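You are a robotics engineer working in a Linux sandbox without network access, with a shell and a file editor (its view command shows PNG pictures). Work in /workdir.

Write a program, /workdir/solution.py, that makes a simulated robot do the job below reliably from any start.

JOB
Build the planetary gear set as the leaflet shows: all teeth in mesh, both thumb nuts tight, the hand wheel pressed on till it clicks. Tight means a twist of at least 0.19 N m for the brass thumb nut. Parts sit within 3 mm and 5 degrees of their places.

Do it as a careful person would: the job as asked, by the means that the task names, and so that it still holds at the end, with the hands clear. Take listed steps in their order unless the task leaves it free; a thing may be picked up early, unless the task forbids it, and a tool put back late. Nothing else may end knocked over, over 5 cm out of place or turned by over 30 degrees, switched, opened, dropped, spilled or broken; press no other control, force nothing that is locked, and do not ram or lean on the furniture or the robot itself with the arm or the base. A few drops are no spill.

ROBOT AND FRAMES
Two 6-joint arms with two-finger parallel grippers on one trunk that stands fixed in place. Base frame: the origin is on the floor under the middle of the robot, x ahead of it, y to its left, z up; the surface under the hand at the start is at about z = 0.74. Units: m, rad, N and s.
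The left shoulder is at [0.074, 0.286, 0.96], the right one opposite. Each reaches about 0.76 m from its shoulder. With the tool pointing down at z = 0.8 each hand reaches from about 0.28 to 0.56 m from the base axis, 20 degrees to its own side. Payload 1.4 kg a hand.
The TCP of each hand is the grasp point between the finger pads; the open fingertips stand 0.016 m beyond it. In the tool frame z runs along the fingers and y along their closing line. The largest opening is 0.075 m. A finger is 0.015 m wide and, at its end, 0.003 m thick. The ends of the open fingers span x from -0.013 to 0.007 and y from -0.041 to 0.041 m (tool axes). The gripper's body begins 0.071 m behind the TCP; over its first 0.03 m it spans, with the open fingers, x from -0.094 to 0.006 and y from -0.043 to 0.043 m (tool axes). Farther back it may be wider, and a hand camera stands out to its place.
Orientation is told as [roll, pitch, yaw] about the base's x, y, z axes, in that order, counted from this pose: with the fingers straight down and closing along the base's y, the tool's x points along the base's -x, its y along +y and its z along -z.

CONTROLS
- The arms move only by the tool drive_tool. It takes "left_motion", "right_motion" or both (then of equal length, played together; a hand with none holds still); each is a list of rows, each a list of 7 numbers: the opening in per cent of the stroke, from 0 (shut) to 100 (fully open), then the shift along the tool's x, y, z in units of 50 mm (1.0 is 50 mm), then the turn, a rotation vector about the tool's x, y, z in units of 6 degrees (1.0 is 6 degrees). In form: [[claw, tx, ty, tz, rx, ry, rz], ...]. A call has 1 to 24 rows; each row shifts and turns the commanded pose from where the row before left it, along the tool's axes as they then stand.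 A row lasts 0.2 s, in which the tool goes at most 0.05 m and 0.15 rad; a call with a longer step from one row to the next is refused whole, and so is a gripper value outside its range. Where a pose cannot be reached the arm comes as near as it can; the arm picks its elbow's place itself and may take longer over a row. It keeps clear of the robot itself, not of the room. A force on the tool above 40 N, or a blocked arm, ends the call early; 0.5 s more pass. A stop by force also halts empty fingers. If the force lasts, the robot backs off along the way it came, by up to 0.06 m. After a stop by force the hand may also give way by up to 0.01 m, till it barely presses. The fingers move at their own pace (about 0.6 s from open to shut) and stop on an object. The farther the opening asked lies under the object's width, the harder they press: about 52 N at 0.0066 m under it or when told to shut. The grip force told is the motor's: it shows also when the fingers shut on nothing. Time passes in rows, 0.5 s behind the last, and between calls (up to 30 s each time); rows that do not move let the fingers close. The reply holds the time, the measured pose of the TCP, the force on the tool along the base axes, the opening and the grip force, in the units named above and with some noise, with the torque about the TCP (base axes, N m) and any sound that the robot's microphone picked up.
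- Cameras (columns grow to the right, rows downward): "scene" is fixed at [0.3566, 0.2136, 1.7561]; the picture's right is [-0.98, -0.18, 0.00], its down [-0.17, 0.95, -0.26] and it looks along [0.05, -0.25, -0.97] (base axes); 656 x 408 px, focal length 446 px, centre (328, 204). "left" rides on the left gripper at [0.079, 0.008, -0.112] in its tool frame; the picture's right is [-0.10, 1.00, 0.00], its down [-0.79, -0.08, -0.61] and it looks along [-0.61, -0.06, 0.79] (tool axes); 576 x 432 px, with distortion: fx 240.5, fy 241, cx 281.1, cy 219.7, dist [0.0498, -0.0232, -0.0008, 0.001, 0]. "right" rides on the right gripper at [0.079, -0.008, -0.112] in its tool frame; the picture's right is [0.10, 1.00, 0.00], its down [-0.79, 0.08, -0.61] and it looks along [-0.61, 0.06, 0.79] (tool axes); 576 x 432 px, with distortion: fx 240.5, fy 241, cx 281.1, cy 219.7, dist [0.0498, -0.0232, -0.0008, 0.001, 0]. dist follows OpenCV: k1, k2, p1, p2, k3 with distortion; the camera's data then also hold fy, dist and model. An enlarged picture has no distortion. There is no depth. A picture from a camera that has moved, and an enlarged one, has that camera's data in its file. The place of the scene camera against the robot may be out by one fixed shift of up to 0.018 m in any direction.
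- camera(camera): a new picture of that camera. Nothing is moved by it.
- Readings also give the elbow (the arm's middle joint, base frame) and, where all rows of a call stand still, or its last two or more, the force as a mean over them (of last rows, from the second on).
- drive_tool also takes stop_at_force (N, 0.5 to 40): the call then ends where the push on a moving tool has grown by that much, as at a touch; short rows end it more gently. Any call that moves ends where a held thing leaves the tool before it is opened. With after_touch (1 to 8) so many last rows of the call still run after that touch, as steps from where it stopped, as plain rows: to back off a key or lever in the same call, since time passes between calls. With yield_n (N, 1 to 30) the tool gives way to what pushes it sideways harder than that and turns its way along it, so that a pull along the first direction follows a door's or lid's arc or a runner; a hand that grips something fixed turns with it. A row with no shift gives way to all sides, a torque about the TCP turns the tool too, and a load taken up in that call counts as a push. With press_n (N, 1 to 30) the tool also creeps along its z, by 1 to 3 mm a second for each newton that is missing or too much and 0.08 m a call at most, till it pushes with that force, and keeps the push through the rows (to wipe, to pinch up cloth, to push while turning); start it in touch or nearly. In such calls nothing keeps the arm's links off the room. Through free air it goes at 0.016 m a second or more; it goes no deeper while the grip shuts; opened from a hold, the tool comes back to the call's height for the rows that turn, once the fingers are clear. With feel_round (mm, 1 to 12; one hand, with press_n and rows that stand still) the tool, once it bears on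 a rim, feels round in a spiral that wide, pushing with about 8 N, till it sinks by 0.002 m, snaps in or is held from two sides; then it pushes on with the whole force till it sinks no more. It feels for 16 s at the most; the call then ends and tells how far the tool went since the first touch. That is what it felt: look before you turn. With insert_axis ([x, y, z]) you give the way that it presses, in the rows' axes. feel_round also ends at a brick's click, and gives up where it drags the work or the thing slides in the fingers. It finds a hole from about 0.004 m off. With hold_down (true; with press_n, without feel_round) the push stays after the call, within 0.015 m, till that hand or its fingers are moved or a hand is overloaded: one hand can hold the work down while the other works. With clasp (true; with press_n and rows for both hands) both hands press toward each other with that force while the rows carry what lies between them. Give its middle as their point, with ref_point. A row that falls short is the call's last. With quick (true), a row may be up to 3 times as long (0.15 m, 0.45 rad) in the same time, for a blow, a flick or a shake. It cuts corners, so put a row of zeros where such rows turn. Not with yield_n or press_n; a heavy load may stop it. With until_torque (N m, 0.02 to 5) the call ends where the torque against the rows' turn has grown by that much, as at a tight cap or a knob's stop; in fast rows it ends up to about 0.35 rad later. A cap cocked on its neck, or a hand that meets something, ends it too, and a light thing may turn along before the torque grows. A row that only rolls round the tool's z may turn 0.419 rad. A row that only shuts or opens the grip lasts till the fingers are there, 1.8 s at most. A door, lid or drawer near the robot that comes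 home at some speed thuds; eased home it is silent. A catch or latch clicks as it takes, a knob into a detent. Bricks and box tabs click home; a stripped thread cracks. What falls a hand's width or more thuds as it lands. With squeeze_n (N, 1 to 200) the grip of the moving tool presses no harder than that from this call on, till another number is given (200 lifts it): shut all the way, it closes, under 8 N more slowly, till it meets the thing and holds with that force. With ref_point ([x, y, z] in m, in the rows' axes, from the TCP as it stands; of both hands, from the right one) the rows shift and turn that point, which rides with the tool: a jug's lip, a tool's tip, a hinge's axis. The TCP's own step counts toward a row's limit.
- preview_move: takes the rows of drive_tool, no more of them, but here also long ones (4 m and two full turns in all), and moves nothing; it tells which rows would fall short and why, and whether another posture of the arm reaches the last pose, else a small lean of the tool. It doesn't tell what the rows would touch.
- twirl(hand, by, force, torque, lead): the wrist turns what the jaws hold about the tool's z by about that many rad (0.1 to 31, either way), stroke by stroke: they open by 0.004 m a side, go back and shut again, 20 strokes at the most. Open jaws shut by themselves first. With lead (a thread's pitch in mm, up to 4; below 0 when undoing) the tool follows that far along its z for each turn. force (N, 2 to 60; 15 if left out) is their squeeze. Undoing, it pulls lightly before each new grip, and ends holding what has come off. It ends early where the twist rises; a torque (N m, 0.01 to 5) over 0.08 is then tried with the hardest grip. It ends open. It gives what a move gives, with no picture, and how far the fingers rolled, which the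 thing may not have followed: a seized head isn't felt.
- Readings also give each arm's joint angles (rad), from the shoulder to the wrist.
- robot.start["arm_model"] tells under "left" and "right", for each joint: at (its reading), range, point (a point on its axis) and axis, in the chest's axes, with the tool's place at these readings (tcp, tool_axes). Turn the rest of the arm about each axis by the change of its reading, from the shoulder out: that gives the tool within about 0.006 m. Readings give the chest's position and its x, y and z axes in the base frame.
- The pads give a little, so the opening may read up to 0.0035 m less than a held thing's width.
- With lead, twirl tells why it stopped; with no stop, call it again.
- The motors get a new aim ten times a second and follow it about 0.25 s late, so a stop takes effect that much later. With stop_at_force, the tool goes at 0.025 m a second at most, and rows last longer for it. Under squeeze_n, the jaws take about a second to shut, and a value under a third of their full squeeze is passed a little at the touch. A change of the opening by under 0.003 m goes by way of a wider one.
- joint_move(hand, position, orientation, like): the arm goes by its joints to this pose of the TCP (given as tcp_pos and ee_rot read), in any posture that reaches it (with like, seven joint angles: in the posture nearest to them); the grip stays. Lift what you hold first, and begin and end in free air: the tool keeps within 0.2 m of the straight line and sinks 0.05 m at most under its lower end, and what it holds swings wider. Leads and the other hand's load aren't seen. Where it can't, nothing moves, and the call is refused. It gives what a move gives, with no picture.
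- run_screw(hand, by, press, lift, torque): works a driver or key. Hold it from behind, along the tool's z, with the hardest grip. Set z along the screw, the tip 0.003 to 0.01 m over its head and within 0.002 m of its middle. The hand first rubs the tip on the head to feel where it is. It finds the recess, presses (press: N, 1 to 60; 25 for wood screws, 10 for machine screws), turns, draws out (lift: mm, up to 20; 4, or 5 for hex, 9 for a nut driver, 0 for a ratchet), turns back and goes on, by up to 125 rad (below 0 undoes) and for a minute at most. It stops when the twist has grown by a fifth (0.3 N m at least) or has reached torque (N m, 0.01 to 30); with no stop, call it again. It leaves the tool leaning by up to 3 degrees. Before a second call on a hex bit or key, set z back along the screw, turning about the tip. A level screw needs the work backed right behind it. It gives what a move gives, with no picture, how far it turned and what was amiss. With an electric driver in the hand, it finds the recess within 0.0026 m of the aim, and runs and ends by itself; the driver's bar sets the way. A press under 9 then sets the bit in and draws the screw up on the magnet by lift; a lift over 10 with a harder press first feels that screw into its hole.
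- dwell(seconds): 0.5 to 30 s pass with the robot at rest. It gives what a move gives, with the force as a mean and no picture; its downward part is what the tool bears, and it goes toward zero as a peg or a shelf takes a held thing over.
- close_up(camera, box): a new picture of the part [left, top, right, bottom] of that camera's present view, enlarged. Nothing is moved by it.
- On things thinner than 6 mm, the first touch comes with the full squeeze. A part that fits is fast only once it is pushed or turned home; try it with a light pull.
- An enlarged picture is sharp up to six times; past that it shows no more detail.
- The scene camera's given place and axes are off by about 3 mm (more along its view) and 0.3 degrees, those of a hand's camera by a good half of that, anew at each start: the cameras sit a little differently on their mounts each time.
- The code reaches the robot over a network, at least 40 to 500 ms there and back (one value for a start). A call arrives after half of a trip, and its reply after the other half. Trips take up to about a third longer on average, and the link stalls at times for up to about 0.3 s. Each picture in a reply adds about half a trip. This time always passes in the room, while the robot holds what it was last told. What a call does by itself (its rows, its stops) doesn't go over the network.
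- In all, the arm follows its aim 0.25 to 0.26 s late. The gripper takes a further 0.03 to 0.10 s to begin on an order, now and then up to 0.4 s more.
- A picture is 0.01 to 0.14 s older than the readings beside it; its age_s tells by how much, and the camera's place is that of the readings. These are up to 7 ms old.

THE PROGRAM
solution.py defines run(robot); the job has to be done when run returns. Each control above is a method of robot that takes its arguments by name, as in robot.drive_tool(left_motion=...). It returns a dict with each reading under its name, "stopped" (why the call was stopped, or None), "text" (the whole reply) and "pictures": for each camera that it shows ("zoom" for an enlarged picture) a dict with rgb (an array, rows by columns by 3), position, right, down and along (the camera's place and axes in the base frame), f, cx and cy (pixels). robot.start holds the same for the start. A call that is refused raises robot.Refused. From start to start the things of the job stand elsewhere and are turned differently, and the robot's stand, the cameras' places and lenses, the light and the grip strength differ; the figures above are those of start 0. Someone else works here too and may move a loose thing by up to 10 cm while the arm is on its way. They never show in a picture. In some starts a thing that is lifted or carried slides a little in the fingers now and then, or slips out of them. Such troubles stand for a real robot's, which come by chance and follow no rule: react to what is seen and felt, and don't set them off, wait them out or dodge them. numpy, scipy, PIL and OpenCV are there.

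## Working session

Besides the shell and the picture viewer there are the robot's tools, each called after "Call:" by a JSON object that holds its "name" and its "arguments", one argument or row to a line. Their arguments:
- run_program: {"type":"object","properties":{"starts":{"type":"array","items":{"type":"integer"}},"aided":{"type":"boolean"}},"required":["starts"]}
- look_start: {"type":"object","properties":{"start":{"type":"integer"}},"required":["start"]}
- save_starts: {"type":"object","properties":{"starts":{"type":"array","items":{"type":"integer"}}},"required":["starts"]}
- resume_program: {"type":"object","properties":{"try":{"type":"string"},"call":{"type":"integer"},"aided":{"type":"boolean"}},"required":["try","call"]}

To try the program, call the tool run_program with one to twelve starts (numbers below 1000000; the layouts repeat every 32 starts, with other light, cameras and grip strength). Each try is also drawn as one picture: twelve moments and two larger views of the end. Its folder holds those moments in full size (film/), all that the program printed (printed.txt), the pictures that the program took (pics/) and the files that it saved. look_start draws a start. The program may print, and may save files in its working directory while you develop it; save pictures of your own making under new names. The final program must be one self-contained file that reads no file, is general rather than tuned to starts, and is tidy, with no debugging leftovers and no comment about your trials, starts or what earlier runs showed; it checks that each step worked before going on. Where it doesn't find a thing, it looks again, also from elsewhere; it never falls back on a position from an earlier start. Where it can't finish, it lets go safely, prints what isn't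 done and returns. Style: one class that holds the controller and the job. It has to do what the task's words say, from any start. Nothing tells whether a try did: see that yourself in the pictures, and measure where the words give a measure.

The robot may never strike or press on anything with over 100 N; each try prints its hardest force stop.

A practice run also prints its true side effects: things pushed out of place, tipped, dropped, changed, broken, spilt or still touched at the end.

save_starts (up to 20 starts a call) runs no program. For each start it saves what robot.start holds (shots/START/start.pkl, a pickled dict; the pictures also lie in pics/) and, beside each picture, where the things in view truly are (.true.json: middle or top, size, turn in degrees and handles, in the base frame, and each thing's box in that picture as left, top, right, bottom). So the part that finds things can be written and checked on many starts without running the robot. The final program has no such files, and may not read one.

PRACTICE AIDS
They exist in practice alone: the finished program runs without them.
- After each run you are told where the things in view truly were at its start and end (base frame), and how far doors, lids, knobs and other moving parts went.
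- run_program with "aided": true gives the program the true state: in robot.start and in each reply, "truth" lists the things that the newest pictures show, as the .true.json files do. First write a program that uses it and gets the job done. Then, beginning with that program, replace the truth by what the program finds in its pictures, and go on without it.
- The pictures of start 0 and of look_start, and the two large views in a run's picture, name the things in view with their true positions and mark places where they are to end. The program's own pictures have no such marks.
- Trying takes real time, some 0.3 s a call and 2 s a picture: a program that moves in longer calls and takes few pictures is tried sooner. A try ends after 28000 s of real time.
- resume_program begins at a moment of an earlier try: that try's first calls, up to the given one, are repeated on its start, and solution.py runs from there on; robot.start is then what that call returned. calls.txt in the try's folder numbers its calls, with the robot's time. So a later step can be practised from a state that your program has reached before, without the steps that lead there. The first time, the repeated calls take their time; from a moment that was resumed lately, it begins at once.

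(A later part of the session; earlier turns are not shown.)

```bash
cd /workdir; sed -n 1,520p src/c_job.py
```

```text
# ---------------------------------------------------------------- the job

class GearSetBuilder:
    """Drives both arms and builds the gear set. A step that fails raises RuntimeError and is tried anew."""

    def __init__(self, robot):
        self.robot = robot
        self.state = dict(robot.start)
        self.arms = [self.new_arm("left", 1), self.new_arm("right", -1)]
        self.scene = Record(picture=robot.start["pictures"]["scene"], lift=0.0, cast=None)
        self.plate = None
        self.loose = []  # parts that lie about
        self.fitted = []  # parts on the plate, with their poses on it
        self.fallen = []  # where parts have fallen or gone awry
        self.doubted = []  # finds that did not stand a closer look
        self.trial = None  # kind, arm and tilt of the grip in use
        self.failed = []  # the grips with which a step has failed
        self.patches = {}  # for each kind, the map of where its colour shows
        self.room = None  # map of the distance to the edge of the usable table
        self.walls = np.zeros(MAP_SHAPE, np.uint8)  # map of what stands tall
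        self.troubles = self.clicks = 0
        self.upset = False

    def new_arm(self, name, side):
        picture, reading = self.robot.start["pictures"][name], self.reading(name)
        mount = inv(reading) @ camera_pose(picture)
        return Record(name=name, side=side, base=np.array([0.06, 0.3 * side, 0.96]), command=reading,
                      opening=self.state[name + "_gripper_width"], errors=np.zeros(len(ARM_ERRORS)),
                      picture=picture, mount=mount, body=body_points(mount), cast=None, load=None,
                      parked=False, adrift=False)

    # ------------------------------------------------------------ moving

    def call(self, tool, **arguments):
        reply = getattr(self.robot, tool)(**arguments)
        self.state.update(reply)
        heard = reply["text"].partition("heard:")[2]
        self.clicks += "snap" in heard or "click" in heard
        return reply

    def reading(self, name):
        roll, pitch, yaw = self.state[name + "_ee_rot"]
        return tool_pose(self.state[name + "_tcp_pos"], yaw, pitch, roll)

    def width(self, arm):
        return self.state[arm.name + "_gripper_width"]

    def where(self, arm, reading=None):
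        """Where the tool truly is."""
        reading = self.reading(arm.name) if reading is None else reading
        return true_pose(arm.base, arm.errors, inverse(arm.base, reading))

    def lead(self, arm):
        """How far the command lies ahead of the soft arm."""
        return arm.command[:3, 3] - self.reading(arm.name)[:3, 3]

    def drive(self, arm, path, lead=(0, 0, 0), pace=0.04, rest=0, push=0, **options):
        """Takes the tool through true poses, commanded ahead by lead or bearing down with push."""
        rows = []
        for T in path:
            goal = pose(lead) @ command_for(arm, T, push)
            R = arm.command[:3, :3]
            shift, turn = goal[:3, 3] - arm.command[:3, 3], rotvec(R.T @ goal[:3, :3])
            n = max(1, math.ceil(max(np.linalg.norm(shift) / pace, np.linalg.norm(turn) / 0.145)))
            rows += [np.r_[(R @ rot(*turn * i / n)).T @ shift / 0.05, turn / (6 * DEG)] / n for i in range(n)]
            arm.command = goal
        claw = float(np.clip(100 * arm.opening / STROKE, 0, 100))
        rows = [[claw, *map(float, row)] for row in rows + [np.zeros(6)] * rest]
        arm.parked = False
        for i in range(0, len(rows), 24):
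            reply = self.call("drive_tool", **{arm.name + "_motion": rows[i:i + 24]}, **options)
            if reply["stopped"]:
                break
            arm.adrift |= "out of reach" in reply["text"]
        if reply["stopped"]:
            arm.command, arm.adrift = self.reading(arm.name), True
            if "left the tool" in reply["stopped"]:
                self.lose_load(arm)
        return reply

    def note_fall(self, k, T):
        """Remembers where a part has gone astray, and how the table looked before."""
        others = [p.pose for p in self.loose if p.kind is k]
        self.fallen.append(Record(kind=k, pose=T, others=others, before=self.patches[k.name], looks=0))

    def lose_load(self, arm):
        for part in self.held(arm):
            self.note_fall(part.kind, part.pose)
        arm.load = None
        raise RuntimeError(f"the {arm.name} hand has lost its hold")

    def resync(self, arm):
        """After a stop the robot's command is known only roughly; a move by the joints sets it anew."""
        state, name = self.state, arm.name
        arm.command, arm.adrift = self.reading(name), False
        self.call("joint_move", hand=name, position=list(state[name + "_tcp_pos"]),
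                  orientation=list(state[name + "_ee_rot"]), like=list(state[name + "_joint angles"]))

    def set_jaws(self, arm, opening, squeeze=FULL_SQUEEZE):
        arm.opening = opening
        self.drive(arm, [], rest=2, squeeze_n=squeeze)

    def lowest(self, arm, T):
        """The height of the lowest point of the hand and its load."""
        points = [finger_points(STROKE), arm.body] + ([corners(arm.load.kind.solids, arm.load.pose)] if arm.load else [])
        return apply(T, np.vstack(points))[:, 2].min()

    def aloft(self, arm, T, height=TRANSIT):
        """The pose raised clear of all parts and the stand, and drawn in as the reach and the leaflet need."""
        T = raised(T, max(0, height - self.lowest(arm, T)))
        hand = np.vstack([arm.body, finger_points(STROKE)])
        while radius(arm, T) > 0.4 and (joints_for(arm, T)[2] < 0.3 or lookup(self.walls, apply(T, hand)).any()):
            T = from_cylinder(arm, to_cylinder(arm, T) - [0, 0.004, 0, 0, 0, 0])
        P = apply(T, hand)
        return raised(T, max(0, (lookup(STAND, P - [0.008, 0, 0]) + 0.012 - P[:, 2]).max()))

    def travel(self, arm, T, rest=2):
        """Goes up, round the shoulder and down to T, with the other arm out of the way."""
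        if not any(other.parked for other in self.arms if other is not arm):
            self.park(*[other for other in self.arms if other is not arm])
        self.swing(arm, T, rest)

    def swing(self, arm, T, rest):
        start = self.where(arm, arm.command)
        a, b = to_cylinder(arm, start), to_cylinder(arm, T)
        length = math.hypot((b - a)[0] * max(a[1], b[1]), *(b - a)[1:3])
        n = 1 + int(max(length / 0.036, turn_between(start, T) / 0.13, abs(b - a)[3] / 0.13))
        path = [self.aloft(arm, from_cylinder(arm, a + (b - a) * t)) for t in np.linspace(0, 1, n + 1)]
        if arm.adrift:
            self.drive(arm, path[:1], rest=1)
            self.resync(arm)
        reply = self.drive(arm, path + [T], rest=rest)
        if reply["stopped"] or np.linalg.norm(self.where(arm)[:3, 3] - T[:3, 3]) > 0.025:
            raise RuntimeError(f"the {arm.name} arm fell short ({reply['stopped']})")

    def park(self, *arms):
        for arm in arms:
            if not arm.parked:
                self.swing(arm, from_cylinder(arm, [arm.side * 75 * DEG, 0.3, 0.95, 0, 0, 0]), 0)
                arm.parked = True

    def settle(self, arm, T, slack=1):
        """Brings the tool exactly to T through free air, making up for the joints' friction."""
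        for _ in range(3):
            here = self.where(arm)
            low = here[2, 3] - T[2, 3]
            if max(gap(here, T) / (0.6 * MM), abs(low) / (1.2 * MM), turn_between(here, T) / (0.8 * DEG)) < slack:
                return
            self.drive(arm, [raised(T, low) if -1.2 * MM < low < 0 else T], self.lead(arm), pace=0.008)

    def descend(self, arm, T, heights):
        """Comes down to these heights (mm) above T, correcting the way at each. Returns the lead that it takes."""
        lead = self.lead(arm) * [1, 1, 0] - MM * UP
        for height in heights:
            self.drive(arm, [raised(T, height * MM)], lead, pace=0.003)
            lead = self.lead(arm)
        return lead

    def come_down(self, arm, T):
        """Takes the open fingers from their hover to T: first sideways, then straight down."""
        self.settle(arm, raised(T, HOVER), slack=4)
        self.descend(arm, T, (12, 4))
        self.settle(arm, T, slack=1.5)

    def relax(self, arm):
        """Takes back the command to where the tool is, so that it will not spring when it lets go."""
        self.drive(arm, [self.where(arm)], pace=0.01)

    # ------------------------------------------------------------ looking

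    def close_up(self, name, picture, T, points, margin):
        """An enlarged picture of the points, from a camera that stands at T."""
        X = apply(inv(T), points)
        depth = np.maximum(X[:, 2:], 0.03)
        u = X[:, :2] / depth
        u = u * (1 + picture.get("dist", [0])[0] * np.minimum((u * u).sum(1, keepdims=True), 0.6))
        size = np.array(picture["rgb"].shape[1::-1])
        low, high = (np.clip((u + side * margin / depth) * picture["f"] + [picture["cx"], picture["cy"]], 0, size)
                     for side in (-1, 1))
        low, high = low.min(0), high.max(0)
        extent = size * np.clip(((high - low) / size).max(), 1 / 6, 1)
        corner = np.clip((low + high - extent) / 2, 0, size - extent)
        box = [int(v) for v in (*corner, *(corner + extent))]
        return self.call("close_up", camera=name, box=box)["pictures"]["zoom"]

    def scene_view(self, points, margin=0.0):
        scene = self.scene
        T = raised(camera_pose(scene.picture), scene.lift)
        picture = self.close_up("scene", scene.picture, T, points, margin)
        return make_view(picture, raised(camera_pose(picture), scene.lift), 0 if scene.cast is None else scene.cast)

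    def hand_view(self, arm, points, margin):
        """A calibrated view of the points from the arm's camera."""
        mount = arm.mount @ twist(arm.errors[15:])
        picture = self.close_up(arm.name, arm.picture, self.where(arm) @ mount, points, margin)
        reading = camera_pose(picture) @ inv(arm.mount)
        tool = self.where(arm, reading)
        view = make_view(picture, tool @ mount, 0 if arm.cast is None else arm.cast)
        view.q, view.tool = inverse(arm.base, reading), tool
        for side in (1, -1):
            sections = [[(x, side * (self.width(arm) / MM / 2 + y), z) for x in (x0 - 2, x1 + 1.5) for y in (-1.2, thick + 2)]
                        for z, x0, x1, thick in FINGER + [1.5, 0, 0, 0]]
            for pair in zip(sections, sections[1:]):
                uv = np.clip(pixel(view, apply(tool, np.vstack(pair) * MM)), -2e4, 2e4)
                cv2.fillConvexPoly(view.clear, cv2.convexHull(np.int32(uv)), 0)
        return view

    def on_plate(self, plate=None):
        """The fitted parts in the base frame."""
        plate = self.plate if plate is None else plate
        return [Record(kind=p.kind, pose=plate.pose @ p.pose) for p in self.fitted]

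    def things(self, without=None):
        return [t for t in [self.plate, *self.loose, *self.on_plate()]
                if not (without and t.kind is without.kind and gap(t.pose, without.pose) < 0.012)]

    def held(self, arm):
        return [Record(kind=arm.load.kind, pose=self.where(arm) @ arm.load.pose)] if arm.load else []

    def see_plate(self, arm):
        """Measures the plate with the hand's camera, and returns it as seen from this posture."""
        expected = Record(kind=plate_with(self.fitted), pose=self.plate.pose)
        for reach in (20, 50):
            view = self.hand_view(arm, corners(PLATE.solids, self.plate.pose), reach * MM / 2)
            seen = find(view, expected, (0.4 * reach, 0.4 * reach, 2, 0.3, 0.3, 4), reach * MM, self.loose + self.held(arm))
            if seen.share > 0.56 and seen.count > 80:
                self.plate.pose = level(seen.pose, TABLE)
                return seen
        raise RuntimeError("the plate is not where it was")

    def see_part(self, arm, part, reach):
        """Measures a part that is known to stand or to lie, and notes its pose as seen from this posture."""
        k, others, askew = part.kind, self.things(part), lean(part.pose) > DEG
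        view = self.hand_view(arm, corners(k.solids, part.pose), reach)
        seen = find(view, part, (8, 8, 3, 3, 3, 3) if askew else (15, 15, 1, 0.4, 0.4, 5), reach, others)
        if not askew and (seen.share < 0.62 or (k is NUT and seen.pose[2, 3] < TABLE - 2.5 * MM)):
            other = find_fallen(view, part, reach, others, part.pose)
            if other.share > 0.62 and lean(other.pose) > 8 * DEG:
                self.note_fall(k, other.pose)
                raise RuntimeError(f"the {k.name} has fallen over")
        if seen.share < 0.5 or seen.count < 40:
            raise RuntimeError(f"the {k.name} is not where it was")
        part.pose = seen.pose @ spin(-heading(inv(part.pose) @ seen.pose)) if askew else level(seen.pose)

    def see_load(self, arm, needed=True):
        """Measures how the part sits in the fingers."""
        k = arm.load.kind
        if abs(self.width(arm) - arm.load.width) > 3 * MM:
            self.lose_load(arm)
        expected, = self.held(arm)
        view = self.hand_view(arm, corners(k.solids, expected.pose), 0.008)
        seen = find(view, expected, (2, 2, 0.5, 1.5, 1.5, 4), 0.008)
        held = inv(view.tool) @ seen.pose
        sideways = (held @ inv(arm.load.pose))[1, 3]
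        if seen.share > 0.45 and seen.count >= 18 and abs(sideways) < 3.5 * MM:
            arm.load.pose = held
        elif needed:
            raise RuntimeError(f"the {k.name} cannot be made out in the fingers")

    # ------------------------------------------------------------ taking stock

    def missing(self, k):
        loads = [arm.load for arm in self.arms if arm.load]
        return len(k.seats) - sum(p.kind is k for p in self.fitted + self.loose + loads)

    def survey(self):
        """Finds the plate, the loose parts and the free table with the scene camera."""
        self.park(*self.arms)
        if self.scene.cast is None:
            self.scene.cast = colour_cast(self.scene_view([[0.3, -0.3, TABLE], [0.65, 0.45, TABLE]], 0.2))
        views = [self.scene_view([[x, y + dy, TABLE] for x in (0.17, 0.78) for dy in (0, 0.39)])
                 for y in (-0.55, -0.19, 0.17)]
        mat = cv2.morphologyEx(overhead(views, "mat", TABLE), cv2.MORPH_OPEN, disc(0.003))
        self.note_plate(spot(views, PLATE, mat))
        self.note_parts(views, mat)
        self.patches = {k.name: overhead(views, k.colour, TABLE + 0.015) for k in LEAFLET_ORDER}
        _, labels, boxes, _ = cv2.connectedComponentsWithStats(mat)
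        patches = np.isin(labels, 1 + np.flatnonzero(boxes[1:, 4] > 0.2 * boxes[1:, 4].max()))
        table = cv2.fillConvexPoly(np.zeros_like(mat), cv2.convexHull(cv2.findNonZero(np.uint8(patches))), 1)
        free = table & (cv2.morphologyEx(mat, cv2.MORPH_CLOSE, disc(0.006)) | (distances(footprints(self.things())) < 0.035))
        self.room = distances(free == 0)
        self.walls = cv2.morphologyEx(table - free, cv2.MORPH_OPEN, disc(0.02)) * (MAP_POINTS[..., 0] > 0.5)

    def doubt(self, thing):
        return 0.25 * sum(d.kind is thing.kind and gap(d.pose, thing.pose) < 0.015 for d in self.doubted)

    def note_plate(self, finds):
        """Takes the likeliest find for the plate, unless that lies where it was measured."""
        known = self.plate
        finds = [f for f in finds if min(radius(arm, f.pose) for arm in self.arms) < 0.66
                 and (known is None or gap(f.pose, known.pose) < 0.18)]
        if finds:
            best = max(finds, key=lambda f: f.score - self.doubt(f))
            self.plate = known or best
            turn = wrap(heading(best.pose) - heading(self.plate.pose), math.pi)
            if gap(best.pose, self.plate.pose) > 0.014 or abs(turn) > 6 * DEG:
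                self.plate.pose = spin(heading(self.plate.pose) + turn, best.pose[:3, 3])
        elif known is None:
            raise RuntimeError("the plate is not in view")

    def note_parts(self, views, mat):
        """Weighs new finds against the known loose parts, and keeps as many of each kind as are missing."""
        plate, eye = footprints([self.plate]), views[0].pose[:3, 3]
        options = [(p.score - 0.03, p, []) for p in self.loose]
        self.loose = []
        for f in [f for k in LEAFLET_ORDER if self.missing(k) > 0 for f in spot(views, k, mat | plate)]:
            f.score -= 0.25 * lookup(plate, f.pose[:3, 3]) + self.doubt(f)
            options.append((f.score, f, self.on_plate()))
        for score, f, rivals in sorted(options, key=lambda o: -o[0]):
            P = f.pose[:3, 3] + 5 * MM * UP
            taken = any(inside(t.kind.outline, apply(inv(level(t.pose, f.pose[2, 3])), P), 0.008)
                        or blocked(t.kind.solids, apply(inv(t.pose), [P]), apply(inv(t.pose), eye), 0.003)
                        for t in self.loose + rivals)
            if score > 0.2 and self.missing(f.kind) > 0 and not taken and min(radius(a, f.pose) for a in self.arms) < 0.78:
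                self.loose.append(f)

    def seek(self, k):
        """The loose parts of a kind, best first; sought with the hands' cameras if the scene camera is in doubt."""
        for arm, bearing in itertools.product(self.arms, (-35 * DEG, 10 * DEG)):
            if not any(p.kind is k and p.score > 0.5 for p in self.loose):
                self.set_jaws(arm, STROKE)
                self.travel(arm, from_cylinder(arm, [bearing * arm.side, 0.32, 0.97, 0, 0.1, 0]))
                views = [self.hand_view(arm, [self.where(arm)[:3, 3]], 1.0)]
                self.note_parts(views, overhead(views, "mat", TABLE))
        parts = [p for p in self.loose if p.kind is k]
        if not parts:
            raise RuntimeError(f"no {k.name} is to be found")
        return [p for p in parts if p.score > parts[0].score - 0.2]

    def measure_plate(self):
        """The plate's exact pose in the scene camera's view."""
        view = self.scene_view(corners(PLATE.solids, self.plate.pose), 0.03)
        seen = find(view, self.plate, (15, 15, 12, 0.3, 0.3, 4), 0.025, self.loose)
        if seen.share < 0.35:
            self.doubted.append(self.plate)
            self.plate = None
            raise RuntimeError("the plate cannot be made out")
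        return seen.pose

    # ------------------------------------------------------------ calibrating

    def calibrate(self):
        """Ties the scene camera and both arms to the plate, which must lie still meanwhile."""
        self.survey()
        before = self.measure_plate()
        self.scene.lift += TABLE - before[2, 3]
        self.plate.pose, self.loose = level(before, TABLE), []
        self.survey()
        for arm in self.arms:
            self.calibrate_arm(arm)
        self.park(*self.arms)
        after = self.measure_plate()
        if gap(before, after) > 2 * MM or turn_between(before, after) > DEG:
            raise RuntimeError("the plate was moved")

    def plate_in_camera(self, arm, errors, q):
        return inv(true_pose(arm.base, errors, q) @ arm.mount @ twist(errors[15:])) @ self.plate.pose

    @staticmethod
    def mismatch(A, B):
        D = inv(A) @ B
        return np.r_[D[:3, 3] / (0.6 * MM), rotvec(D) / (0.15 * DEG)]

    def lookouts(self, arm, count):
        """Postures that see the plate and together tell most about the arm's errors."""
        random = np.random.default_rng(0)
        outline = corners(PLATE.solids[:1], self.plate.pose)
        hand = np.vstack([finger_points(STROKE), arm.body])
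        options = []
        for _ in range(6000):
            c = random.uniform([-1.1, 0.28, 0.83, -1.8, -0.8, -0.35], [0.4, 0.58, 0.98, 1.8, 0.25, 0.35])
            T = from_cylinder(arm, c * [arm.side, 1, 1, 1, 1, 1])
            X = apply(inv(T @ arm.mount), outline)
            u, P = X[:, :2] / np.maximum(X[:, 2:], 0.01), apply(T, hand)
            if (np.abs(u).max(0) < [0.95, 0.8]).all() and u[:, 1].mean() < -0.05 and X[:, 2].mean() < 0.42 \
                    and (P.min(0) > [0.2, -1, TRANSIT + 0.012]).all() and reaches(arm, T) \
                    and not lookup(self.walls, P + [0.03, 0, 0]).any():
                q = joints_for(arm, T)
                usual = self.plate_in_camera(arm, arm.errors, q)
                J = np.array([self.mismatch(usual, self.plate_in_camera(arm, arm.errors + e, q))
                              for e in np.diag(ARM_ERRORS) / 100]) * 100
                options.append(Record(q=q, gain=J @ J.T, offset=np.linalg.norm(u.mean(0) - [0, -0.35])))
                if len(options) == 150:
                    break
        if len(options) < count:
            raise RuntimeError(f"the {arm.name} camera cannot get a view of the plate")
        chosen = [min(options, key=lambda o: o.offset + abs(o.q[5]) / 4)]
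        while len(chosen) < count:
            known = np.eye(len(ARM_ERRORS)) + sum(o.gain for o in chosen)
            fresh = [o for o in options if not any(o is c for c in chosen)]
            chosen.append(max(fresh, key=lambda o: np.linalg.slogdet(known + o.gain)[1]))
        return [o.q for o in chosen[:1] + sorted(chosen[1:], key=lambda o: o.q[5])]

    def calibrate_arm(self, arm):
        sights = []

        def residuals(errors):
            return np.concatenate([errors / ARM_ERRORS] + [
                self.mismatch(seen, self.plate_in_camera(arm, errors, q)) for q, seen in sights])

        arm.opening = STROKE
        for q in self.lookouts(arm, 12):
            T = true_pose(arm.base, arm.errors, q)
            self.travel(arm, T, rest=3)
            if arm.cast is None:
                picture = self.call("camera", camera=arm.name)["pictures"][arm.name]
                arm.mount = inv(self.reading(arm.name)) @ camera_pose(picture)
                arm.cast = colour_cast(self.hand_view(arm, [T[:3, 3]], 1.0))
            reach = 0.07 if len(sights) < 4 else 0.03
            view = self.hand_view(arm, corners(PLATE.solids, self.plate.pose), reach * 0.6)
            seen = find(view, self.plate, (25, 25, 25, 3, 3, 4), reach)
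            seen = fit(view, PLATE, seen.pose, (9, 9, 9, 3, 3, 3), coarse=())
            if seen.share > 0.55:
                sights.append((view.q, inv(view.pose) @ seen.pose))
                arm.errors = least_squares(residuals, arm.errors, x_scale=ARM_ERRORS, loss="soft_l1", f_scale=2).x
        if len(sights) < 7 or np.median(np.abs(residuals(arm.errors))) > 1.5:
            arm.errors = np.zeros(len(ARM_ERRORS))
            raise RuntimeError(f"the {arm.name} arm could not be calibrated")

    # ------------------------------------------------------------ planning

    def obstacles(self, things, floor=TABLE - 0.01):
        """Height maps of the things, the stand and the leaflet, widened by a narrow and by an ample margin."""
        image = np.float32(np.maximum.reduce([heights(things, floor), STAND, self.walls * (TABLE + 0.3)]))
        return cv2.dilate(image, disc(0.003)), cv2.dilate(image, disc(0.0075))

    def effort(self, arm, T, top, widths, obstacles):
        """How awkward it is to come down from the height top to the tool pose T; infinite if impossible."""
        if radius(arm, T) > 0.72 or not reaches(arm, T) or not reaches(arm, raised(T, top - T[2, 3])):
            return math.inf
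        P = apply(T, np.vstack([arm.body - [0, 0, -0.003]] + [finger_points(w) for w in widths]))
        narrow, ample = (bool((lookup(image, P) > P[:, 2] - MM).any()) for image in obstacles)
        if narrow or P[:len(arm.body), 2].min() < TABLE + 0.008:
            return math.inf
        q = joints_for(arm, T)
        stretch = 5 * max(0, 0.8 - q[2]) + 25 * max(0, 0.55 - q[2])
        return 3 * ample + stretch + 0.3 * abs(q[5]) + 4 * max(0, abs(q[5]) - 1.5) + 30 * abs(T[2, 1])

    def holds(self, k, places, obstacles, max_tilt=55, keys=None, turned=True):
        """For each way to grip a part, the easiest of these places or their turned likenesses."""
        if keys is None:
            keys = itertools.product(range(2), range(len(k.handles)), [t for t in TILTS if abs(t) <= max_tilt])
        places = [P @ turn for P in places for turn in (turns(k) if turned else [np.eye(4)])]
        found = {}
        for key in keys:
            arm, (handle, width), tilt = self.arms[key[0]], k.handles[key[1]], key[2]
            G = grasp(handle, tilt * DEG)
            widths = (0,) if k is HOOK else (width + 0.012,) if k is PLATE else (width, width + 0.012)
            top = TRANSIT + G[2, 3] if turned else TRANSIT
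            dislike = max(tilt / 10, -tilt / 5) + 40 * abs(handle[0, 3]) + self.failed.count((k.name, key[0], tilt)) ** 2
            for P in places:
                cost = self.effort(arm, P @ G, top, widths, obstacles) + dislike
                if cost < found.get(key, (math.inf,))[0]:
                    found[key] = cost, P
        return found

    def pair(self, k, sources, targets):
        """The easiest grip that serves both at a source and at a target, or None."""
        keys = [key for key in sources if key in targets]
        if not keys:
            return None
        key = min(keys, key=lambda key: sources[key][0] + targets[key][0])
        handle, width = k.handles[key[1]]
        return Record(key=key, arm=self.arms[key[0]], grasp=grasp(handle, key[2] * DEG), width=width, source=sources[key][1],
                      target=targets[key][1], cost=sources[key][0] + targets[key][0])

    def surroundings(self, part):
        return self.obstacles(self.things(part), corners(part.kind.solids, part.pose)[:, 2].min())

    def sources(self, part, keys=None):
        return self.holds(part.kind, [part.pose], self.surroundings(part), keys=keys)

    def turning_grip(self, part, obstacles):
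        """The grip on a lying part with which a tilt of the hand brings it nearest to upright."""
        k, angle = part.kind, lean(part.pose) / DEG
        direction = math.atan2(part.pose[1, 2], part.pose[0, 2])
        ways = [(k.belt, 2 * k.radius, yaw) for yaw in range(0, 360, 20 if angle > 168 else 180) if k.belt]
        ways += [(k.height / 2, k.height, yaw) for yaw in (90, 270) if abs(angle - 90) < 12]
        best = Record(cost=math.inf)
        for (i, arm), (z, width, yaw), depth, tilt in itertools.product(enumerate(self.arms), ways, (5.5, 3), TURNING_TILTS):
            T = grasp(spin(direction + yaw * DEG, apply(part.pose, z * UP) - depth * MM * UP), tilt * DEG)
            cost = self.effort(arm, T, TRANSIT + 0.02, (width, width + 0.012), obstacles)
            if cost < best.cost:
                cost += min(outlook(k, inv(T) @ part.pose, end) + abs(end) / 40 for end in TURNING_TILTS)
                cost += abs(tilt) / 40 + (6 - depth) / 4 + 2 * self.failed.count((k.name, i, tilt)) ** 2
                if cost < best.cost:
                    best = Record(cost=cost, key=(i, None, tilt), arm=arm, grasp=inv(part.pose) @ T, width=width)
        return best

    def blockers(self, part):
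        """The loose parts that are in the way of the easiest grip on a part."""
        k = part.kind
        free = self.holds(k, [part.pose], self.obstacles([self.plate, *self.on_plate()]))
        return [p for key in sorted(free, key=lambda key: free[key][0])[:1] for p in self.loose if p is not part
                and not self.holds(k, [free[key][1]], self.obstacles([p]), keys=[key], turned=False)]

    def open_seats(self, k):
        """The free places of a kind on the plate, turned so that the teeth will mesh."""
        sun = [heading(p.pose) for p in self.fitted if p.kind is SUN]
        phases = sun + [15 * DEG - heading(p.pose) for p in self.fitted if p.kind is PLANET]
        phase = np.angle(np.exp(12j * np.array(phases)).sum()) / 12
        angle = 15 * DEG - phase if k is PLANET else 5 * DEG - phase / 3 if k is RING else 0
        return [seat @ spin(angle) for seat in k.seats
                if not any(p.kind is k and gap(p.pose, seat) < 0.01 for p in self.fitted)]

    def seat_holds(self, k):
        """The best few ways to hold a part on its free seats."""
        seats = [self.plate.pose @ seat for seat in self.open_seats(k)]
        found = self.holds(k, seats, self.obstacles(self.things()), 30)
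        least = min((cost for cost, _ in found.values()), default=0)
        return {key: hold for key, hold in found.items() if hold[0] < least + 5}

    def free_spot(self, part, sources, keep_out=(), onward=None):
        """Holds at a free place that the part can be carried to, and from there to the onward holds."""
        k = part.kind
        others = self.things(part)
        obstacles = self.obstacles(others)
        space = np.minimum(distances(footprints(others + list(keep_out))), self.room + 0.005)
        spots = []
        for x, y, a in itertools.product(np.arange(0.2, 0.62, 0.02), np.arange(-0.54, 0.55, 0.02),
```

```bash
cd /workdir; sed -n 520,1040p src/c_job.py
```

```text
        for x, y, a in itertools.product(np.arange(0.2, 0.62, 0.02), np.arange(-0.54, 0.55, 0.02),
                                         [0] if k.outline.round else np.arange(0, 180, 22.5) * DEG):
            T = spin(a, [x, y, TABLE])
            if lookup(space, T[:3, 3]) > 0.018 and (room := clearance(space, k, T)) > 0.018:
                far = min(radius(arm, T) for arm in self.arms)
                spots.append((gap(T, self.plate.pose) + 0.3 * gap(T, part.pose) + 3 * max(0, far - 0.44)
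                              - 3 * min(room, 0.045), T))
        options = []
        for rank, T in sorted(spots, key=lambda s: s[0]):
            if any(gap(T, o[2]) < 0.03 for o in options if k.outline.round):
                continue
            there = self.holds(k, [T], obstacles, keys=sources)
            first = self.pair(k, sources, there)
            second = first if onward is None else first and self.pair(k, self.holds(k, [T], obstacles, keys=onward), onward)
            if first:
                options.append((20 * rank + first.cost + (second.cost if second else 100), there, T))
            if sum(o[0] < 100 for o in options) >= 5 or len(options) > 80:
                break
        if not options:
            raise RuntimeError(f"there is no free place that the {k.name} can be taken to")
        return min(options, key=lambda o: o[0])[1]

    # ------------------------------------------------------------ handling parts

    def pick(self, part, targets):
        """Grips and lifts a part in a way that suits one of the targets. Returns the plan."""
        k, plan = part.kind, None
        self.loose = [p for p in self.loose if p is not part]
        for _ in range(4):
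            old, plan = plan, self.pair(k, self.sources(part, targets), targets)
            if plan is None:
                raise RuntimeError(f"the {k.name} cannot be gripped as it lies")
            arm, T = plan.arm, plan.source @ plan.grasp
            if old and old.arm is arm and gap(T, self.where(arm)) < 0.012 and turn_between(T, self.where(arm)) < 0.5:
                break
            self.approach(k, plan, T)
            try:
                self.see_part(arm, part, 0.025)
            except RuntimeError:
                self.doubted.append(part)
                self.trial = None
                raise
        part.pose = plan.source
        self.take(part, plan)
        return plan

    def approach(self, k, plan, T):
        """Takes the open hand to a look from above the tool pose T."""
        plan.arm.opening, self.trial = STROKE, (k.name, plan.key[0], plan.key[2])
        self.travel(plan.arm, self.aloft(plan.arm, T))

    def take(self, part, plan):
        """Grips the part that lies under the hand, and lifts it a little."""
        k, arm, T = part.kind, plan.arm, part.pose @ plan.grasp
        arm.opening = plan.width + 0.012
        self.drive(arm, [self.aloft(arm, T)], rest=2)
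        self.drive(arm, [raised(T, HOVER)], pace=0.02, rest=1)
        self.see_part(arm, part, 0.006)
        self.come_down(arm, part.pose @ plan.grasp)
        self.set_jaws(arm, 0)
        if abs(self.width(arm) - plan.width) > 4 * MM:
            raise RuntimeError(f"the fingers did not close on the {k.name}")
        arm.load = Record(kind=k, pose=inv(self.where(arm)) @ part.pose, width=self.width(arm))
        self.drive(arm, [raised(self.where(arm), 0.02)], pace=0.007, rest=1)
        self.see_load(arm, needed=False)

    def lower(self, arm, T, entry):
        """Lowers the tool gently to T; from entry above it on, the load is in touch. Returns whether it got there."""
        def height():
            return self.where(arm)[2, 3] - T[2, 3]

        lead = self.descend(arm, raised(T, entry), (6, 3.5, 1.5))
        load, step = arm.load, 4.5 * MM
        sway = min(0.17, 3.5 * MM / load.kind.radius)
        while (before := height()) > 1.2 * MM:
            aim = max(before - step, -2.5 * MM)
            self.drive(arm, [raised(T, aim)], lead, pace=0.0025)
            step = 0.011 if height() < entry - 3 * MM else 4.5 * MM
            for push, angles in ((2.5, [0]), (3.5, [sway, -sway, 0])):
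                if height() > max(before - 2.5 * MM, 1.2 * MM):
                    here = raised(T, height() - MM) @ load.pose
                    self.drive(arm, [here @ spin(a) @ inv(load.pose) for a in angles], lead, pace=0.003, push=push)
            if height() > before - 1.5 * MM:
                break
        return height() < 2.2 * MM

    def release(self, arm):
        self.relax(arm)
        self.set_jaws(arm, arm.load.width + 0.011)
        arm.load = None
        self.drive(arm, [self.aloft(arm, self.where(arm), TRANSIT - 0.008)], pace=0.012, rest=2)

    def put_down(self, arm, place):
        """Sets the load down on the table."""
        k, T = arm.load.kind, place @ inv(arm.load.pose)
        self.travel(arm, self.aloft(arm, T))
        self.see_load(arm, needed=False)
        if lean(place) > 4 * DEG:
            place = resting(k, T @ arm.load.pose)
        T = place @ inv(arm.load.pose)
        self.drive(arm, [raised(T, 0.014)], pace=0.02)
        self.descend(arm, T, (8, 3.5, -2.5))
        if lean(place) > 4 * DEG:
            self.note_fall(k, place)
        self.loose.append(Record(kind=k, pose=level(place @ pose(k.height / 2 * UP), TABLE), score=0.8))
        self.release(arm)

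    def set_aside(self, part, keep_out=(), onward=None):
        plan = self.pick(part, self.free_spot(part, self.sources(part), keep_out, onward))
        self.put_down(plan.arm, plan.target)

    def unload(self, arm):
        """Puts the load down at a free place, as near to upright as the hand can lean."""
        k, grip, widths = arm.load.kind, arm.load.pose, [arm.load.width + 0.012]
        obstacles = self.obstacles(self.things())
        space = np.minimum(distances(footprints(self.things())), self.room)
        options = []
        for tilt in sorted(TURNING_TILTS, key=lambda tilt: outlook(k, grip, tilt) + abs(tilt) / 40)[:3]:
            height = -corners(k.solids, tool_pose([0, 0, 0], pitch=-tilt * DEG) @ grip)[:, 2].min() + TABLE
            for bearing, r, yaw in itertools.product(range(-72, 40, 6), np.arange(0.26, 0.65, 0.03), range(-90, 91, 45)):
                T = from_cylinder(arm, [bearing * arm.side * DEG, r, height, yaw * DEG, -tilt * DEG, 0])
                if lookup(space, T[:3, 3]) > 0.018 and (room := clearance(space, k, T @ grip)) > 0.018:
                    cost = self.effort(arm, T, TRANSIT + 0.02, widths, obstacles) + abs(tilt) / 40 + abs(yaw) / 90
                    options.append((cost + outlook(k, grip, tilt) - 120 * min(room, 0.06) + 8 * gap(T, self.where(arm)), tilt, T @ grip))
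        options = sorted((o for o in options if math.isfinite(o[0])), key=lambda o: o[0])
        if not options:
            raise RuntimeError(f"there is no free place that the {k.name} can be taken to")
        if outlook(k, grip, options[0][1]) > 15 and k.belt:
            options = [(cost + self.turning_grip(Record(kind=k, pose=place), obstacles).cost, tilt, place)
                       for cost, tilt, place in options[:20] + options[20:400:6]]
        self.put_down(arm, min(options, key=lambda o: o[0])[2])

    def retrieve(self, fallen):
        """Looks how a fallen part lies. Unless it stands on the table, it is taken there and turned toward upright."""
        k = fallen.kind
        finds = [p for p in self.loose if p.kind is k and all(gap(p.pose, T) > 0.012 for T in fallen.others)]
        finds += newcomers(k, fallen.before, self.patches[k.name]) if k.belt else []
        finds.append(Record(kind=k, pose=level(fallen.pose, TABLE), score=0.5))
        part = max(finds, key=lambda p: p.score - 2 * gap(p.pose, fallen.pose) - self.doubt(p))
        self.loose = [p for p in self.loose if not any(p is f for f in finds)]
        free = self.holds(k, [part.pose], self.obstacles([]))
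        plan = self.pair(k, free, free)
        if plan is None:
            raise RuntimeError(f"the {k.name} has fallen out of reach")
        self.approach(k, plan, plan.source @ plan.grasp)
        view = self.hand_view(plan.arm, corners(k.solids, part.pose), 0.035)
        seen = find_fallen(view, part, 0.035, self.things(part), fallen.pose)
        if seen.share < 0.6 - 0.05 * fallen.looks or seen.count < 40:
            self.doubted.append(part)
            fallen.looks += 1
            self.fallen += [fallen] * (fallen.looks < 4)
            raise RuntimeError(f"the {k.name} is not where it fell")
        part.pose = seen.pose if lean(seen.pose) > 5 * DEG else level(seen.pose)
        if lean(part.pose) < DEG and part.pose[2, 3] < TABLE + 0.006:
            self.loose.append(Record(kind=k, pose=part.pose, score=1))
            return
        self.note_fall(k, part.pose)
        if lean(part.pose) < 30 * DEG and (sources := self.sources(part)):
            self.pick(part, sources)
        elif (plan := self.turning_grip(part, self.surroundings(part))).cost < math.inf:
            self.approach(k, plan, part.pose @ plan.grasp)
            self.see_part(plan.arm, part, 0.015)
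            self.take(part, plan)
        elif near := [p for p in self.loose if gap(p.pose, part.pose) < p.kind.radius + 0.06 and self.sources(p)]:
            self.set_aside(min(near, key=lambda p: gap(p.pose, part.pose) - p.kind.radius))
            return
        else:
            raise RuntimeError(f"the {k.name} cannot be gripped as it has fallen")
        self.fallen.pop()

    def align(self, arm, seat):
        """Brings the load close over its seat. Returns the tool's pose for the part set on it."""
        def aim(needed):
            self.see_load(arm, needed)
            return self.see_plate(arm).pose @ seat @ inv(arm.load.pose)

        self.travel(arm, self.aloft(arm, self.plate.pose @ seat @ inv(arm.load.pose)))
        T = aim(False)
        hover = arm.load.kind.entry + 0.011
        above = max(hover, self.where(arm, arm.command)[2, 3] - T[2, 3])
        self.drive(arm, [raised(T, above), raised(T, hover)], pace=0.012, rest=1)
        return aim(True)

    def insert(self, arm, seat):
        """Puts the load on its seat and leaves it gripped. Where it catches, it is lifted and tried a little aside."""
        k = arm.load.kind
        for look in range(3):
            T = self.align(arm, seat)
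            angles = to_cylinder(arm, T)[0] + math.pi * (1 + look / 3 + np.arange(3) * 2 / 3)
            for shift in [(0, 0), *polar((1.2 + 0.6 * look) * MM, angles)]:
                if self.lower(arm, pose([*shift, k.proud]) @ T, k.entry - k.proud):
                    return
                self.drive(arm, [raised(self.where(arm), 3 * MM), raised(T, k.entry + 0.012)], pace=0.005)
        self.failed.append(self.trial)
        raise RuntimeError(f"the {k.name} does not go on")

    def fit_part(self, k):
        """Takes one part of a kind to its place, or does what is needed first."""
        parts, targets = self.seek(k), self.seat_holds(k)
        if not targets:
            raise RuntimeError(f"the place of the {k.name} is out of reach")
        plans = [(plan.cost, i) for i, p in enumerate(parts) if (plan := self.pair(k, self.sources(p, targets), targets))]
        if not plans:
            self.fetch(parts, targets)
            return
        plate = self.plate.pose
        plan = self.pick(parts[min(plans)[1]], targets)
        seat = inv(plate) @ plan.target
        clicks = self.clicks
        self.insert(plan.arm, seat)
        if k is WHEEL:
            self.press_home(plan.arm, clicks)
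        self.release(plan.arm)
        part = Record(kind=k, pose=raised(seat, k.proud * (k is NUT)), seat=seat, home=k is not NUT)
        self.fitted.append(part)
        if not self.sits(plan.arm, part):
            self.fitted.pop()
            self.note_fall(k, self.plate.pose @ part.pose)
            raise RuntimeError(f"the {k.name} does not sit in its place")

    def fetch(self, parts, targets):
        """Brings one of the parts nearer to where a single grip will take it to a target."""
        k = parts[0].kind
        if movable := [p for p in parts if self.sources(p)]:
            self.set_aside(movable[0], onward=targets)
        elif blockers := [b for p in parts for b in self.blockers(p) if self.sources(b)]:
            self.set_aside(blockers[0])
        elif k is BRIDGE:
            self.hook_bridge(parts[0])
        else:
            self.loose = [p for p in self.loose if p is not parts[0]]
            self.doubted.append(parts[0])
            raise RuntimeError(f"the {k.name} cannot be gripped as it lies")

    def sits(self, arm, newest):
        """Looks whether a part sits in its place on the plate, and notes how the gears stand."""
        plate = self.see_plate(arm)
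        parts = self.on_plate(plate)
        view = self.hand_view(arm, np.vstack([corners(p.kind.solids, p.pose) for p in parts]), 0.004)
        for part, known in zip(parts, self.fitted):
            others = [Record(kind=PLATE, pose=plate.pose)] + [p for p in parts if p is not part]
            fits = [fit(view, part.kind, raised(part.pose, lift * MM), (0.5, 0.5, 1, 0.5, 0.5, 3), others)
                    for lift in (range(0, 13, 3) if known is newest else [0])]
            seen = max(fits, key=lambda seen: seen.share - 20 * (seen.pose - part.pose)[2, 3])
            offset = inv(part.pose) @ seen.pose
            if seen.share > 0.6 and seen.count > 60 and part.kind in (SUN, PLANET):
                known.pose = known.pose @ spin(heading(offset))
            if known is newest:
                verdict = seen.shown < 40 or (seen.share > (0.3 if part.kind is SLEEVE else 0.5) and offset[2, 3] < 4 * MM)
        return verdict

    # ------------------------------------------------------------ fastening

    def plan_stroke(self, nut):
        """The arm and the tool's poses, counted from the nut's place, for the best clockwise stroke."""
        place = self.nut_place(nut)
        obstacles = self.obstacles(self.things(Record(kind=NUT, pose=place)))
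        options = []
        for (i, arm), tilt in itertools.product(enumerate(self.arms), (0, 15, 30)):
            circle = [grasp(spin(-STEP * n, 6 * MM * UP), tilt * DEG) for n in range(46)] * 2
            costs = [self.effort(arm, place @ G, (place @ G)[2, 3] + HOVER, [NUT_OPENING], obstacles) for G in circle]
            for first in range(46):
                run = list(itertools.takewhile(math.isfinite, costs[first:first + 24]))
                if len(run) > 5:
                    cost = max(run) + tilt / 10 - len(run) + self.failed.count(("stroke", i, tilt)) ** 2
                    options.append((cost, i, tilt, circle[first:first + len(run)]))
        if not options:
            raise RuntimeError("the thumb nut is out of reach")
        _, i, tilt, arc = min(options, key=lambda o: o[0])
        self.trial = "stroke", i, tilt
        return self.arms[i], arc

    def nut_place(self, nut):
        return pose((self.plate.pose @ nut.pose)[:3, 3])

    def torque(self, arm):
        """The clockwise twist that the hand keeps up."""
        return np.mean([self.call("dwell", seconds=0.5)[arm.name + "_moment"][2] for _ in range(3)])

    def stroke(self, arm, nut, end):
        """Turns the gripped nut clockwise by an angle, slowly once it draws up. Returns whether it is tight."""
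        axis, start = self.nut_place(nut), self.where(arm)

        def turned(angle):
            return axis @ spin(-angle, [0, 0, -PITCH * angle / math.tau]) @ inv(axis) @ start

        angle, slow, strained, read, tight = 0, 0, 0, 0, False
        while angle < end - 0.02 and not tight:
            if slow:
                step = 0.12 if read < TIGHT / 2 else 0.05
                angle, strained = min(end, angle + step), strained + step * (read > TIGHT * 0.75)
                self.drive(arm, [turned(angle)], push=3 + 15 * max(read, 0), squeeze_n=FULL_SQUEEZE)
            elif self.drive(arm, [turned(a) for a in np.arange(end, angle + 0.01, -STEP)[::-1]],
                            push=3, until_torque=0.2)["stopped"]:
                angle = max(angle, wrap(heading(start) - heading(self.where(arm)) - end / 2) + end / 2)
            else:
                angle = end
            read = self.state[arm.name + "_moment"][2]
            slow = 3 if read > 0.12 or not slow else slow - 1
            # A twist that holds level for long is turning the plate, and will rise no more.
            enough = TIGHT - 0.05 * (strained > 0.45)
            tight = read > enough - 0.03 and self.torque(arm) > enough
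        nut.pose[2, 3] = max(nut.seat[2, 3], nut.pose[2, 3] - PITCH * angle / math.tau)
        return tight

    def tighten(self, nut):
        """Runs a nut down its post, stroke by stroke, till it is tight or has drawn out of reach."""
        arm, arc = self.plan_stroke(nut)
        span = STEP * (len(arc) - 1)
        arm.opening = STROKE
        self.travel(arm, self.aloft(arm, self.nut_place(nut) @ arc[0]))
        self.see_plate(arm)
        arm.opening = NUT_OPENING
        self.drive(arm, [raised(self.nut_place(nut) @ arc[0], HOVER)], pace=0.01, rest=2)
        self.come_down(arm, self.nut_place(nut) @ arc[0])
        for _ in range(int(1.4 * NUT.proud / PITCH * math.tau / span) + 1):
            self.see_plate(arm)
            path = [self.nut_place(nut) @ G for G in arc]
            if min(joints_for(arm, T)[2] for T in path) < 0.25:
                return
            self.settle(arm, path[0], slack=1.7)
            # A light grip gives way, so that the plate is not dragged about while the nut runs free.
            free = nut.pose[2, 3] - nut.seat[2, 3] > PITCH * span / math.tau
            self.set_jaws(arm, 0, LIGHT_SQUEEZE if free else FULL_SQUEEZE)
            if abs(self.width(arm) - NUT.handles[0][1]) > 4 * MM:
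                raise RuntimeError("the fingers did not close on the thumb nut")
            tight = self.stroke(arm, nut, span)
            self.relax(arm)
            self.set_jaws(arm, NUT_OPENING)
            if tight:
                self.drive(arm, [self.aloft(arm, self.where(arm))], pace=0.012, rest=2)
                counted, nut.pose = nut.pose[2, 3] - nut.seat[2, 3] < 2 * MM, nut.seat.copy()
                nut.home = self.sits(arm, nut) or counted
                return
            self.drive(arm, path[::-1], rest=1)
        raise RuntimeError("the thumb nut does not tighten")

    def press_home(self, arm, clicks):
        """Presses the gripped hand wheel down till one more click has been heard."""
        for push in (5, 10, 15, 20, 25):
            self.drive(arm, [self.where(arm)], push=push, pace=0.004, rest=1)
            if self.clicks > clicks and push >= 10:
                return
        raise RuntimeError("the hand wheel does not click")

    # ------------------------------------------------------------ bringing things within reach

    def strain(self, T):
        """How far beyond the arms' easy reach a plate at T lies."""
        posts = np.array([[radius(arm, T @ seat) for arm in self.arms] for seat in NUT.seats])
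        middle = np.array([radius(arm, T) for arm in self.arms])
        return (8 * np.maximum(posts.min(1) - 0.45, 0).sum() + 1.5 * np.maximum(middle - 0.45, 0).sum()
                + np.maximum(posts - 0.53, 0).sum())

    def sweep(self, goal):
        """The plate at steps along its straight way to the goal."""
        T = self.plate.pose
        return [Record(kind=PLATE, pose=pose(p, T[:3, :3])) for p in np.linspace(T[:3, 3], goal[:3, 3], 7)]

    def in_the_way(self, goal, margin):
        ways = np.array([inv(step.pose) for step in self.sweep(goal)[1:]])
        found = []
        for part in self.loose:
            P = corners(part.kind.solids[:1], part.pose)[::2]
            P = np.einsum("nij,kj->nki", ways[:, :3, :3], P) + ways[:, None, :3, 3]
            if inside(PLATE.solids[0], P * [1, 1, 0], margin).any():
                found.append(part)
        return found

    def work_place(self):
        """The best place for the plate: in easy reach, well on the table, and with little in the way."""
        T = self.plate.pose
        best = self.strain(T) - 0.03, T
        for x, y in itertools.product(np.arange(0.3, 0.52, 0.01), np.arange(-0.2, 0.2, 0.01)):
            goal = pose([x, y, TABLE], T[:3, :3])
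            cost = self.strain(goal) + 0.3 * gap(goal, T)
            if cost < best[0] and lookup(self.room, corners(PLATE.solids[:1], goal)).min() > 0.012:
                cost += 0.04 * len(self.in_the_way(goal, 0.02))
                best = min(best, (cost, goal), key=lambda b: b[0])
        return best[1]

    def bring_plate(self):
        """One step toward having the plate within easy reach. Returns whether it is there."""
        goal = self.work_place()
        distance = gap(goal, self.plate.pose)
        if distance < 0.018:
            return True
        blockers = self.in_the_way(goal, 0.012)
        if blockers:
            self.set_aside(min(blockers, key=lambda p: p.kind.radius), self.sweep(goal))
        else:
            self.drag(self.plate, PLATE, (goal - self.plate.pose)[:3, 3] * min(1, 0.11 / distance))
        return False

    def hook_bridge(self, bridge):
        """Draws a bridge that cannot be gripped to the nearest place where it can."""
        others = self.things(bridge)
        obstacles = self.obstacles(others)
        space = np.minimum(distances(footprints(others)), self.room)
        outline = corners(BRIDGE.solids, bridge.pose)
        hooks = self.holds(HOOK, [bridge.pose], obstacles, turned=False)
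        options = []
        for length, angle in itertools.product(np.arange(0.03, 0.22, 0.02), np.arange(0, 360, 15) * DEG):
            shift = np.r_[polar(length, angle)[0], 0]
            clearances = [lookup(space, outline + shift * t).min() for t in np.linspace(0, 1, 12)]
            if min(clearances) >= min(clearances[0], 0.005) and clearances[-1] > 0.012:
                goal = pose(shift) @ bridge.pose
                grips = self.holds(BRIDGE, [goal], obstacles)
                if grips and self.holds(HOOK, [goal], obstacles, keys=hooks, turned=False):
                    options.append((30 * length + min(cost for cost, _ in grips.values()), shift))
        if not options:
            raise RuntimeError("the bridge cannot be drawn within reach")
        self.drag(bridge, HOOK, min(options, key=lambda o: o[0])[1])

    def drag(self, thing, k, shift):
        """Slides the plate by one of its pins, or the bridge by its hole."""
        def look():
            return self.see_plate(arm) if k is PLATE else self.see_part(arm, thing, 0.025)

        for _ in range(2):
            ends = [thing, Record(kind=k, pose=pose(shift) @ thing.pose)]
            plan = self.pair(k, *(self.holds(k, [p.pose], self.obstacles(self.things(thing) + [p] * (k is PLATE)),
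                                             turned=False) for p in ends))
            if plan is None:
                raise RuntimeError(f"the {k.name} cannot be got hold of")
            arm = plan.arm
            self.approach(k, plan, thing.pose @ plan.grasp)
            look()
            T = thing.pose @ plan.grasp
            if gap(T, self.where(arm)) < 0.015:
                break
        opening = arm.opening = plan.width + 0.012 * (k is PLATE)
        self.drive(arm, [self.aloft(arm, T)], rest=2)
        self.drive(arm, [raised(T, HOVER)], pace=0.02, rest=1)
        look()
        T = thing.pose @ plan.grasp
        self.come_down(arm, T)
        self.set_jaws(arm, 0)
        if abs(self.width(arm) - plan.width) > 3 * MM:
            raise RuntimeError(f"the fingers did not get hold of the {k.name}")
        start = self.where(arm)
        self.drive(arm, [pose(shift * t) @ T for t in np.linspace(0, 1, 6)], pace=0.008)
        self.drive(arm, [pose(shift) @ T], np.clip(self.lead(arm) * [1, 1, 0], -0.015, 0.015), pace=0.008)
        self.relax(arm)
        thing.pose = pose((self.where(arm) - start)[:3, 3] * [1, 1, 0]) @ thing.pose
        self.set_jaws(arm, opening)
        self.drive(arm, [self.aloft(arm, self.where(arm))], pace=0.015, rest=2)
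        look()

    # ------------------------------------------------------------ the whole

    def step(self):
        """Does the next thing that is to be done. Returns whether the gear set is finished."""
        if not all(arm.errors.any() for arm in self.arms):
            self.calibrate()
            return False
        for arm in self.arms:
            if arm.load:
                self.unload(arm)
        self.survey()
        slack = [p for p in self.fitted if not p.home]
        wanted = [k for k in LEAFLET_ORDER if self.open_seats(k)]
        if self.fallen:
            self.retrieve(self.fallen.pop())
        elif slack:
            self.tighten(slack[0])
        elif not wanted:
            return True
        elif self.fitted or self.bring_plate():
            self.fit_part(wanted[0])
        return False

    def recover(self):
        """Gets the hands clear of the work after a step has failed."""
        for arm in self.arms:
            if not arm.parked:
                self.relax(arm)
                if arm.load is None:
                    self.set_jaws(arm, min(STROKE, self.width(arm) + 0.01))
                self.drive(arm, [self.aloft(arm, self.where(arm))], pace=0.01)

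    def attempt(self, step):
        """Runs a step, after clearing up what the one before has left. Returns its result, or None if it fails."""
        self.trial = None
        try:
            if self.upset:
                self.upset = False
                self.recover()
            return step()
        except (RuntimeError, self.robot.Refused) as trouble:
            print(f"A step has failed: {trouble}.")
            self.failed.append(self.trial)
            self.troubles += 1
            self.upset = True
            return None

    def let_go(self):
        """Puts down what the hands hold and takes them out of the way."""
        for arm in self.arms:
            if arm.load:
                self.unload(arm)
        self.park(*self.arms)
        return True

    def build(self):
        for _ in range(90):
            if self.attempt(self.step):
                print("The gear set is built.")
                return
            if self.troubles > 24:
                break
        for _ in range(3):
            if self.attempt(self.let_go):
                break
        undone = [f"{len(self.open_seats(k))} x {k.name} to be fitted" for k in LEAFLET_ORDER if self.open_seats(k)]
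        undone += [f"a {p.kind.name} to be tightened" for p in self.fitted if not p.home]
        print("Not done:", ", ".join(undone or ["the last check"]))


def run(robot):
    GearSetBuilder(robot).build()
```

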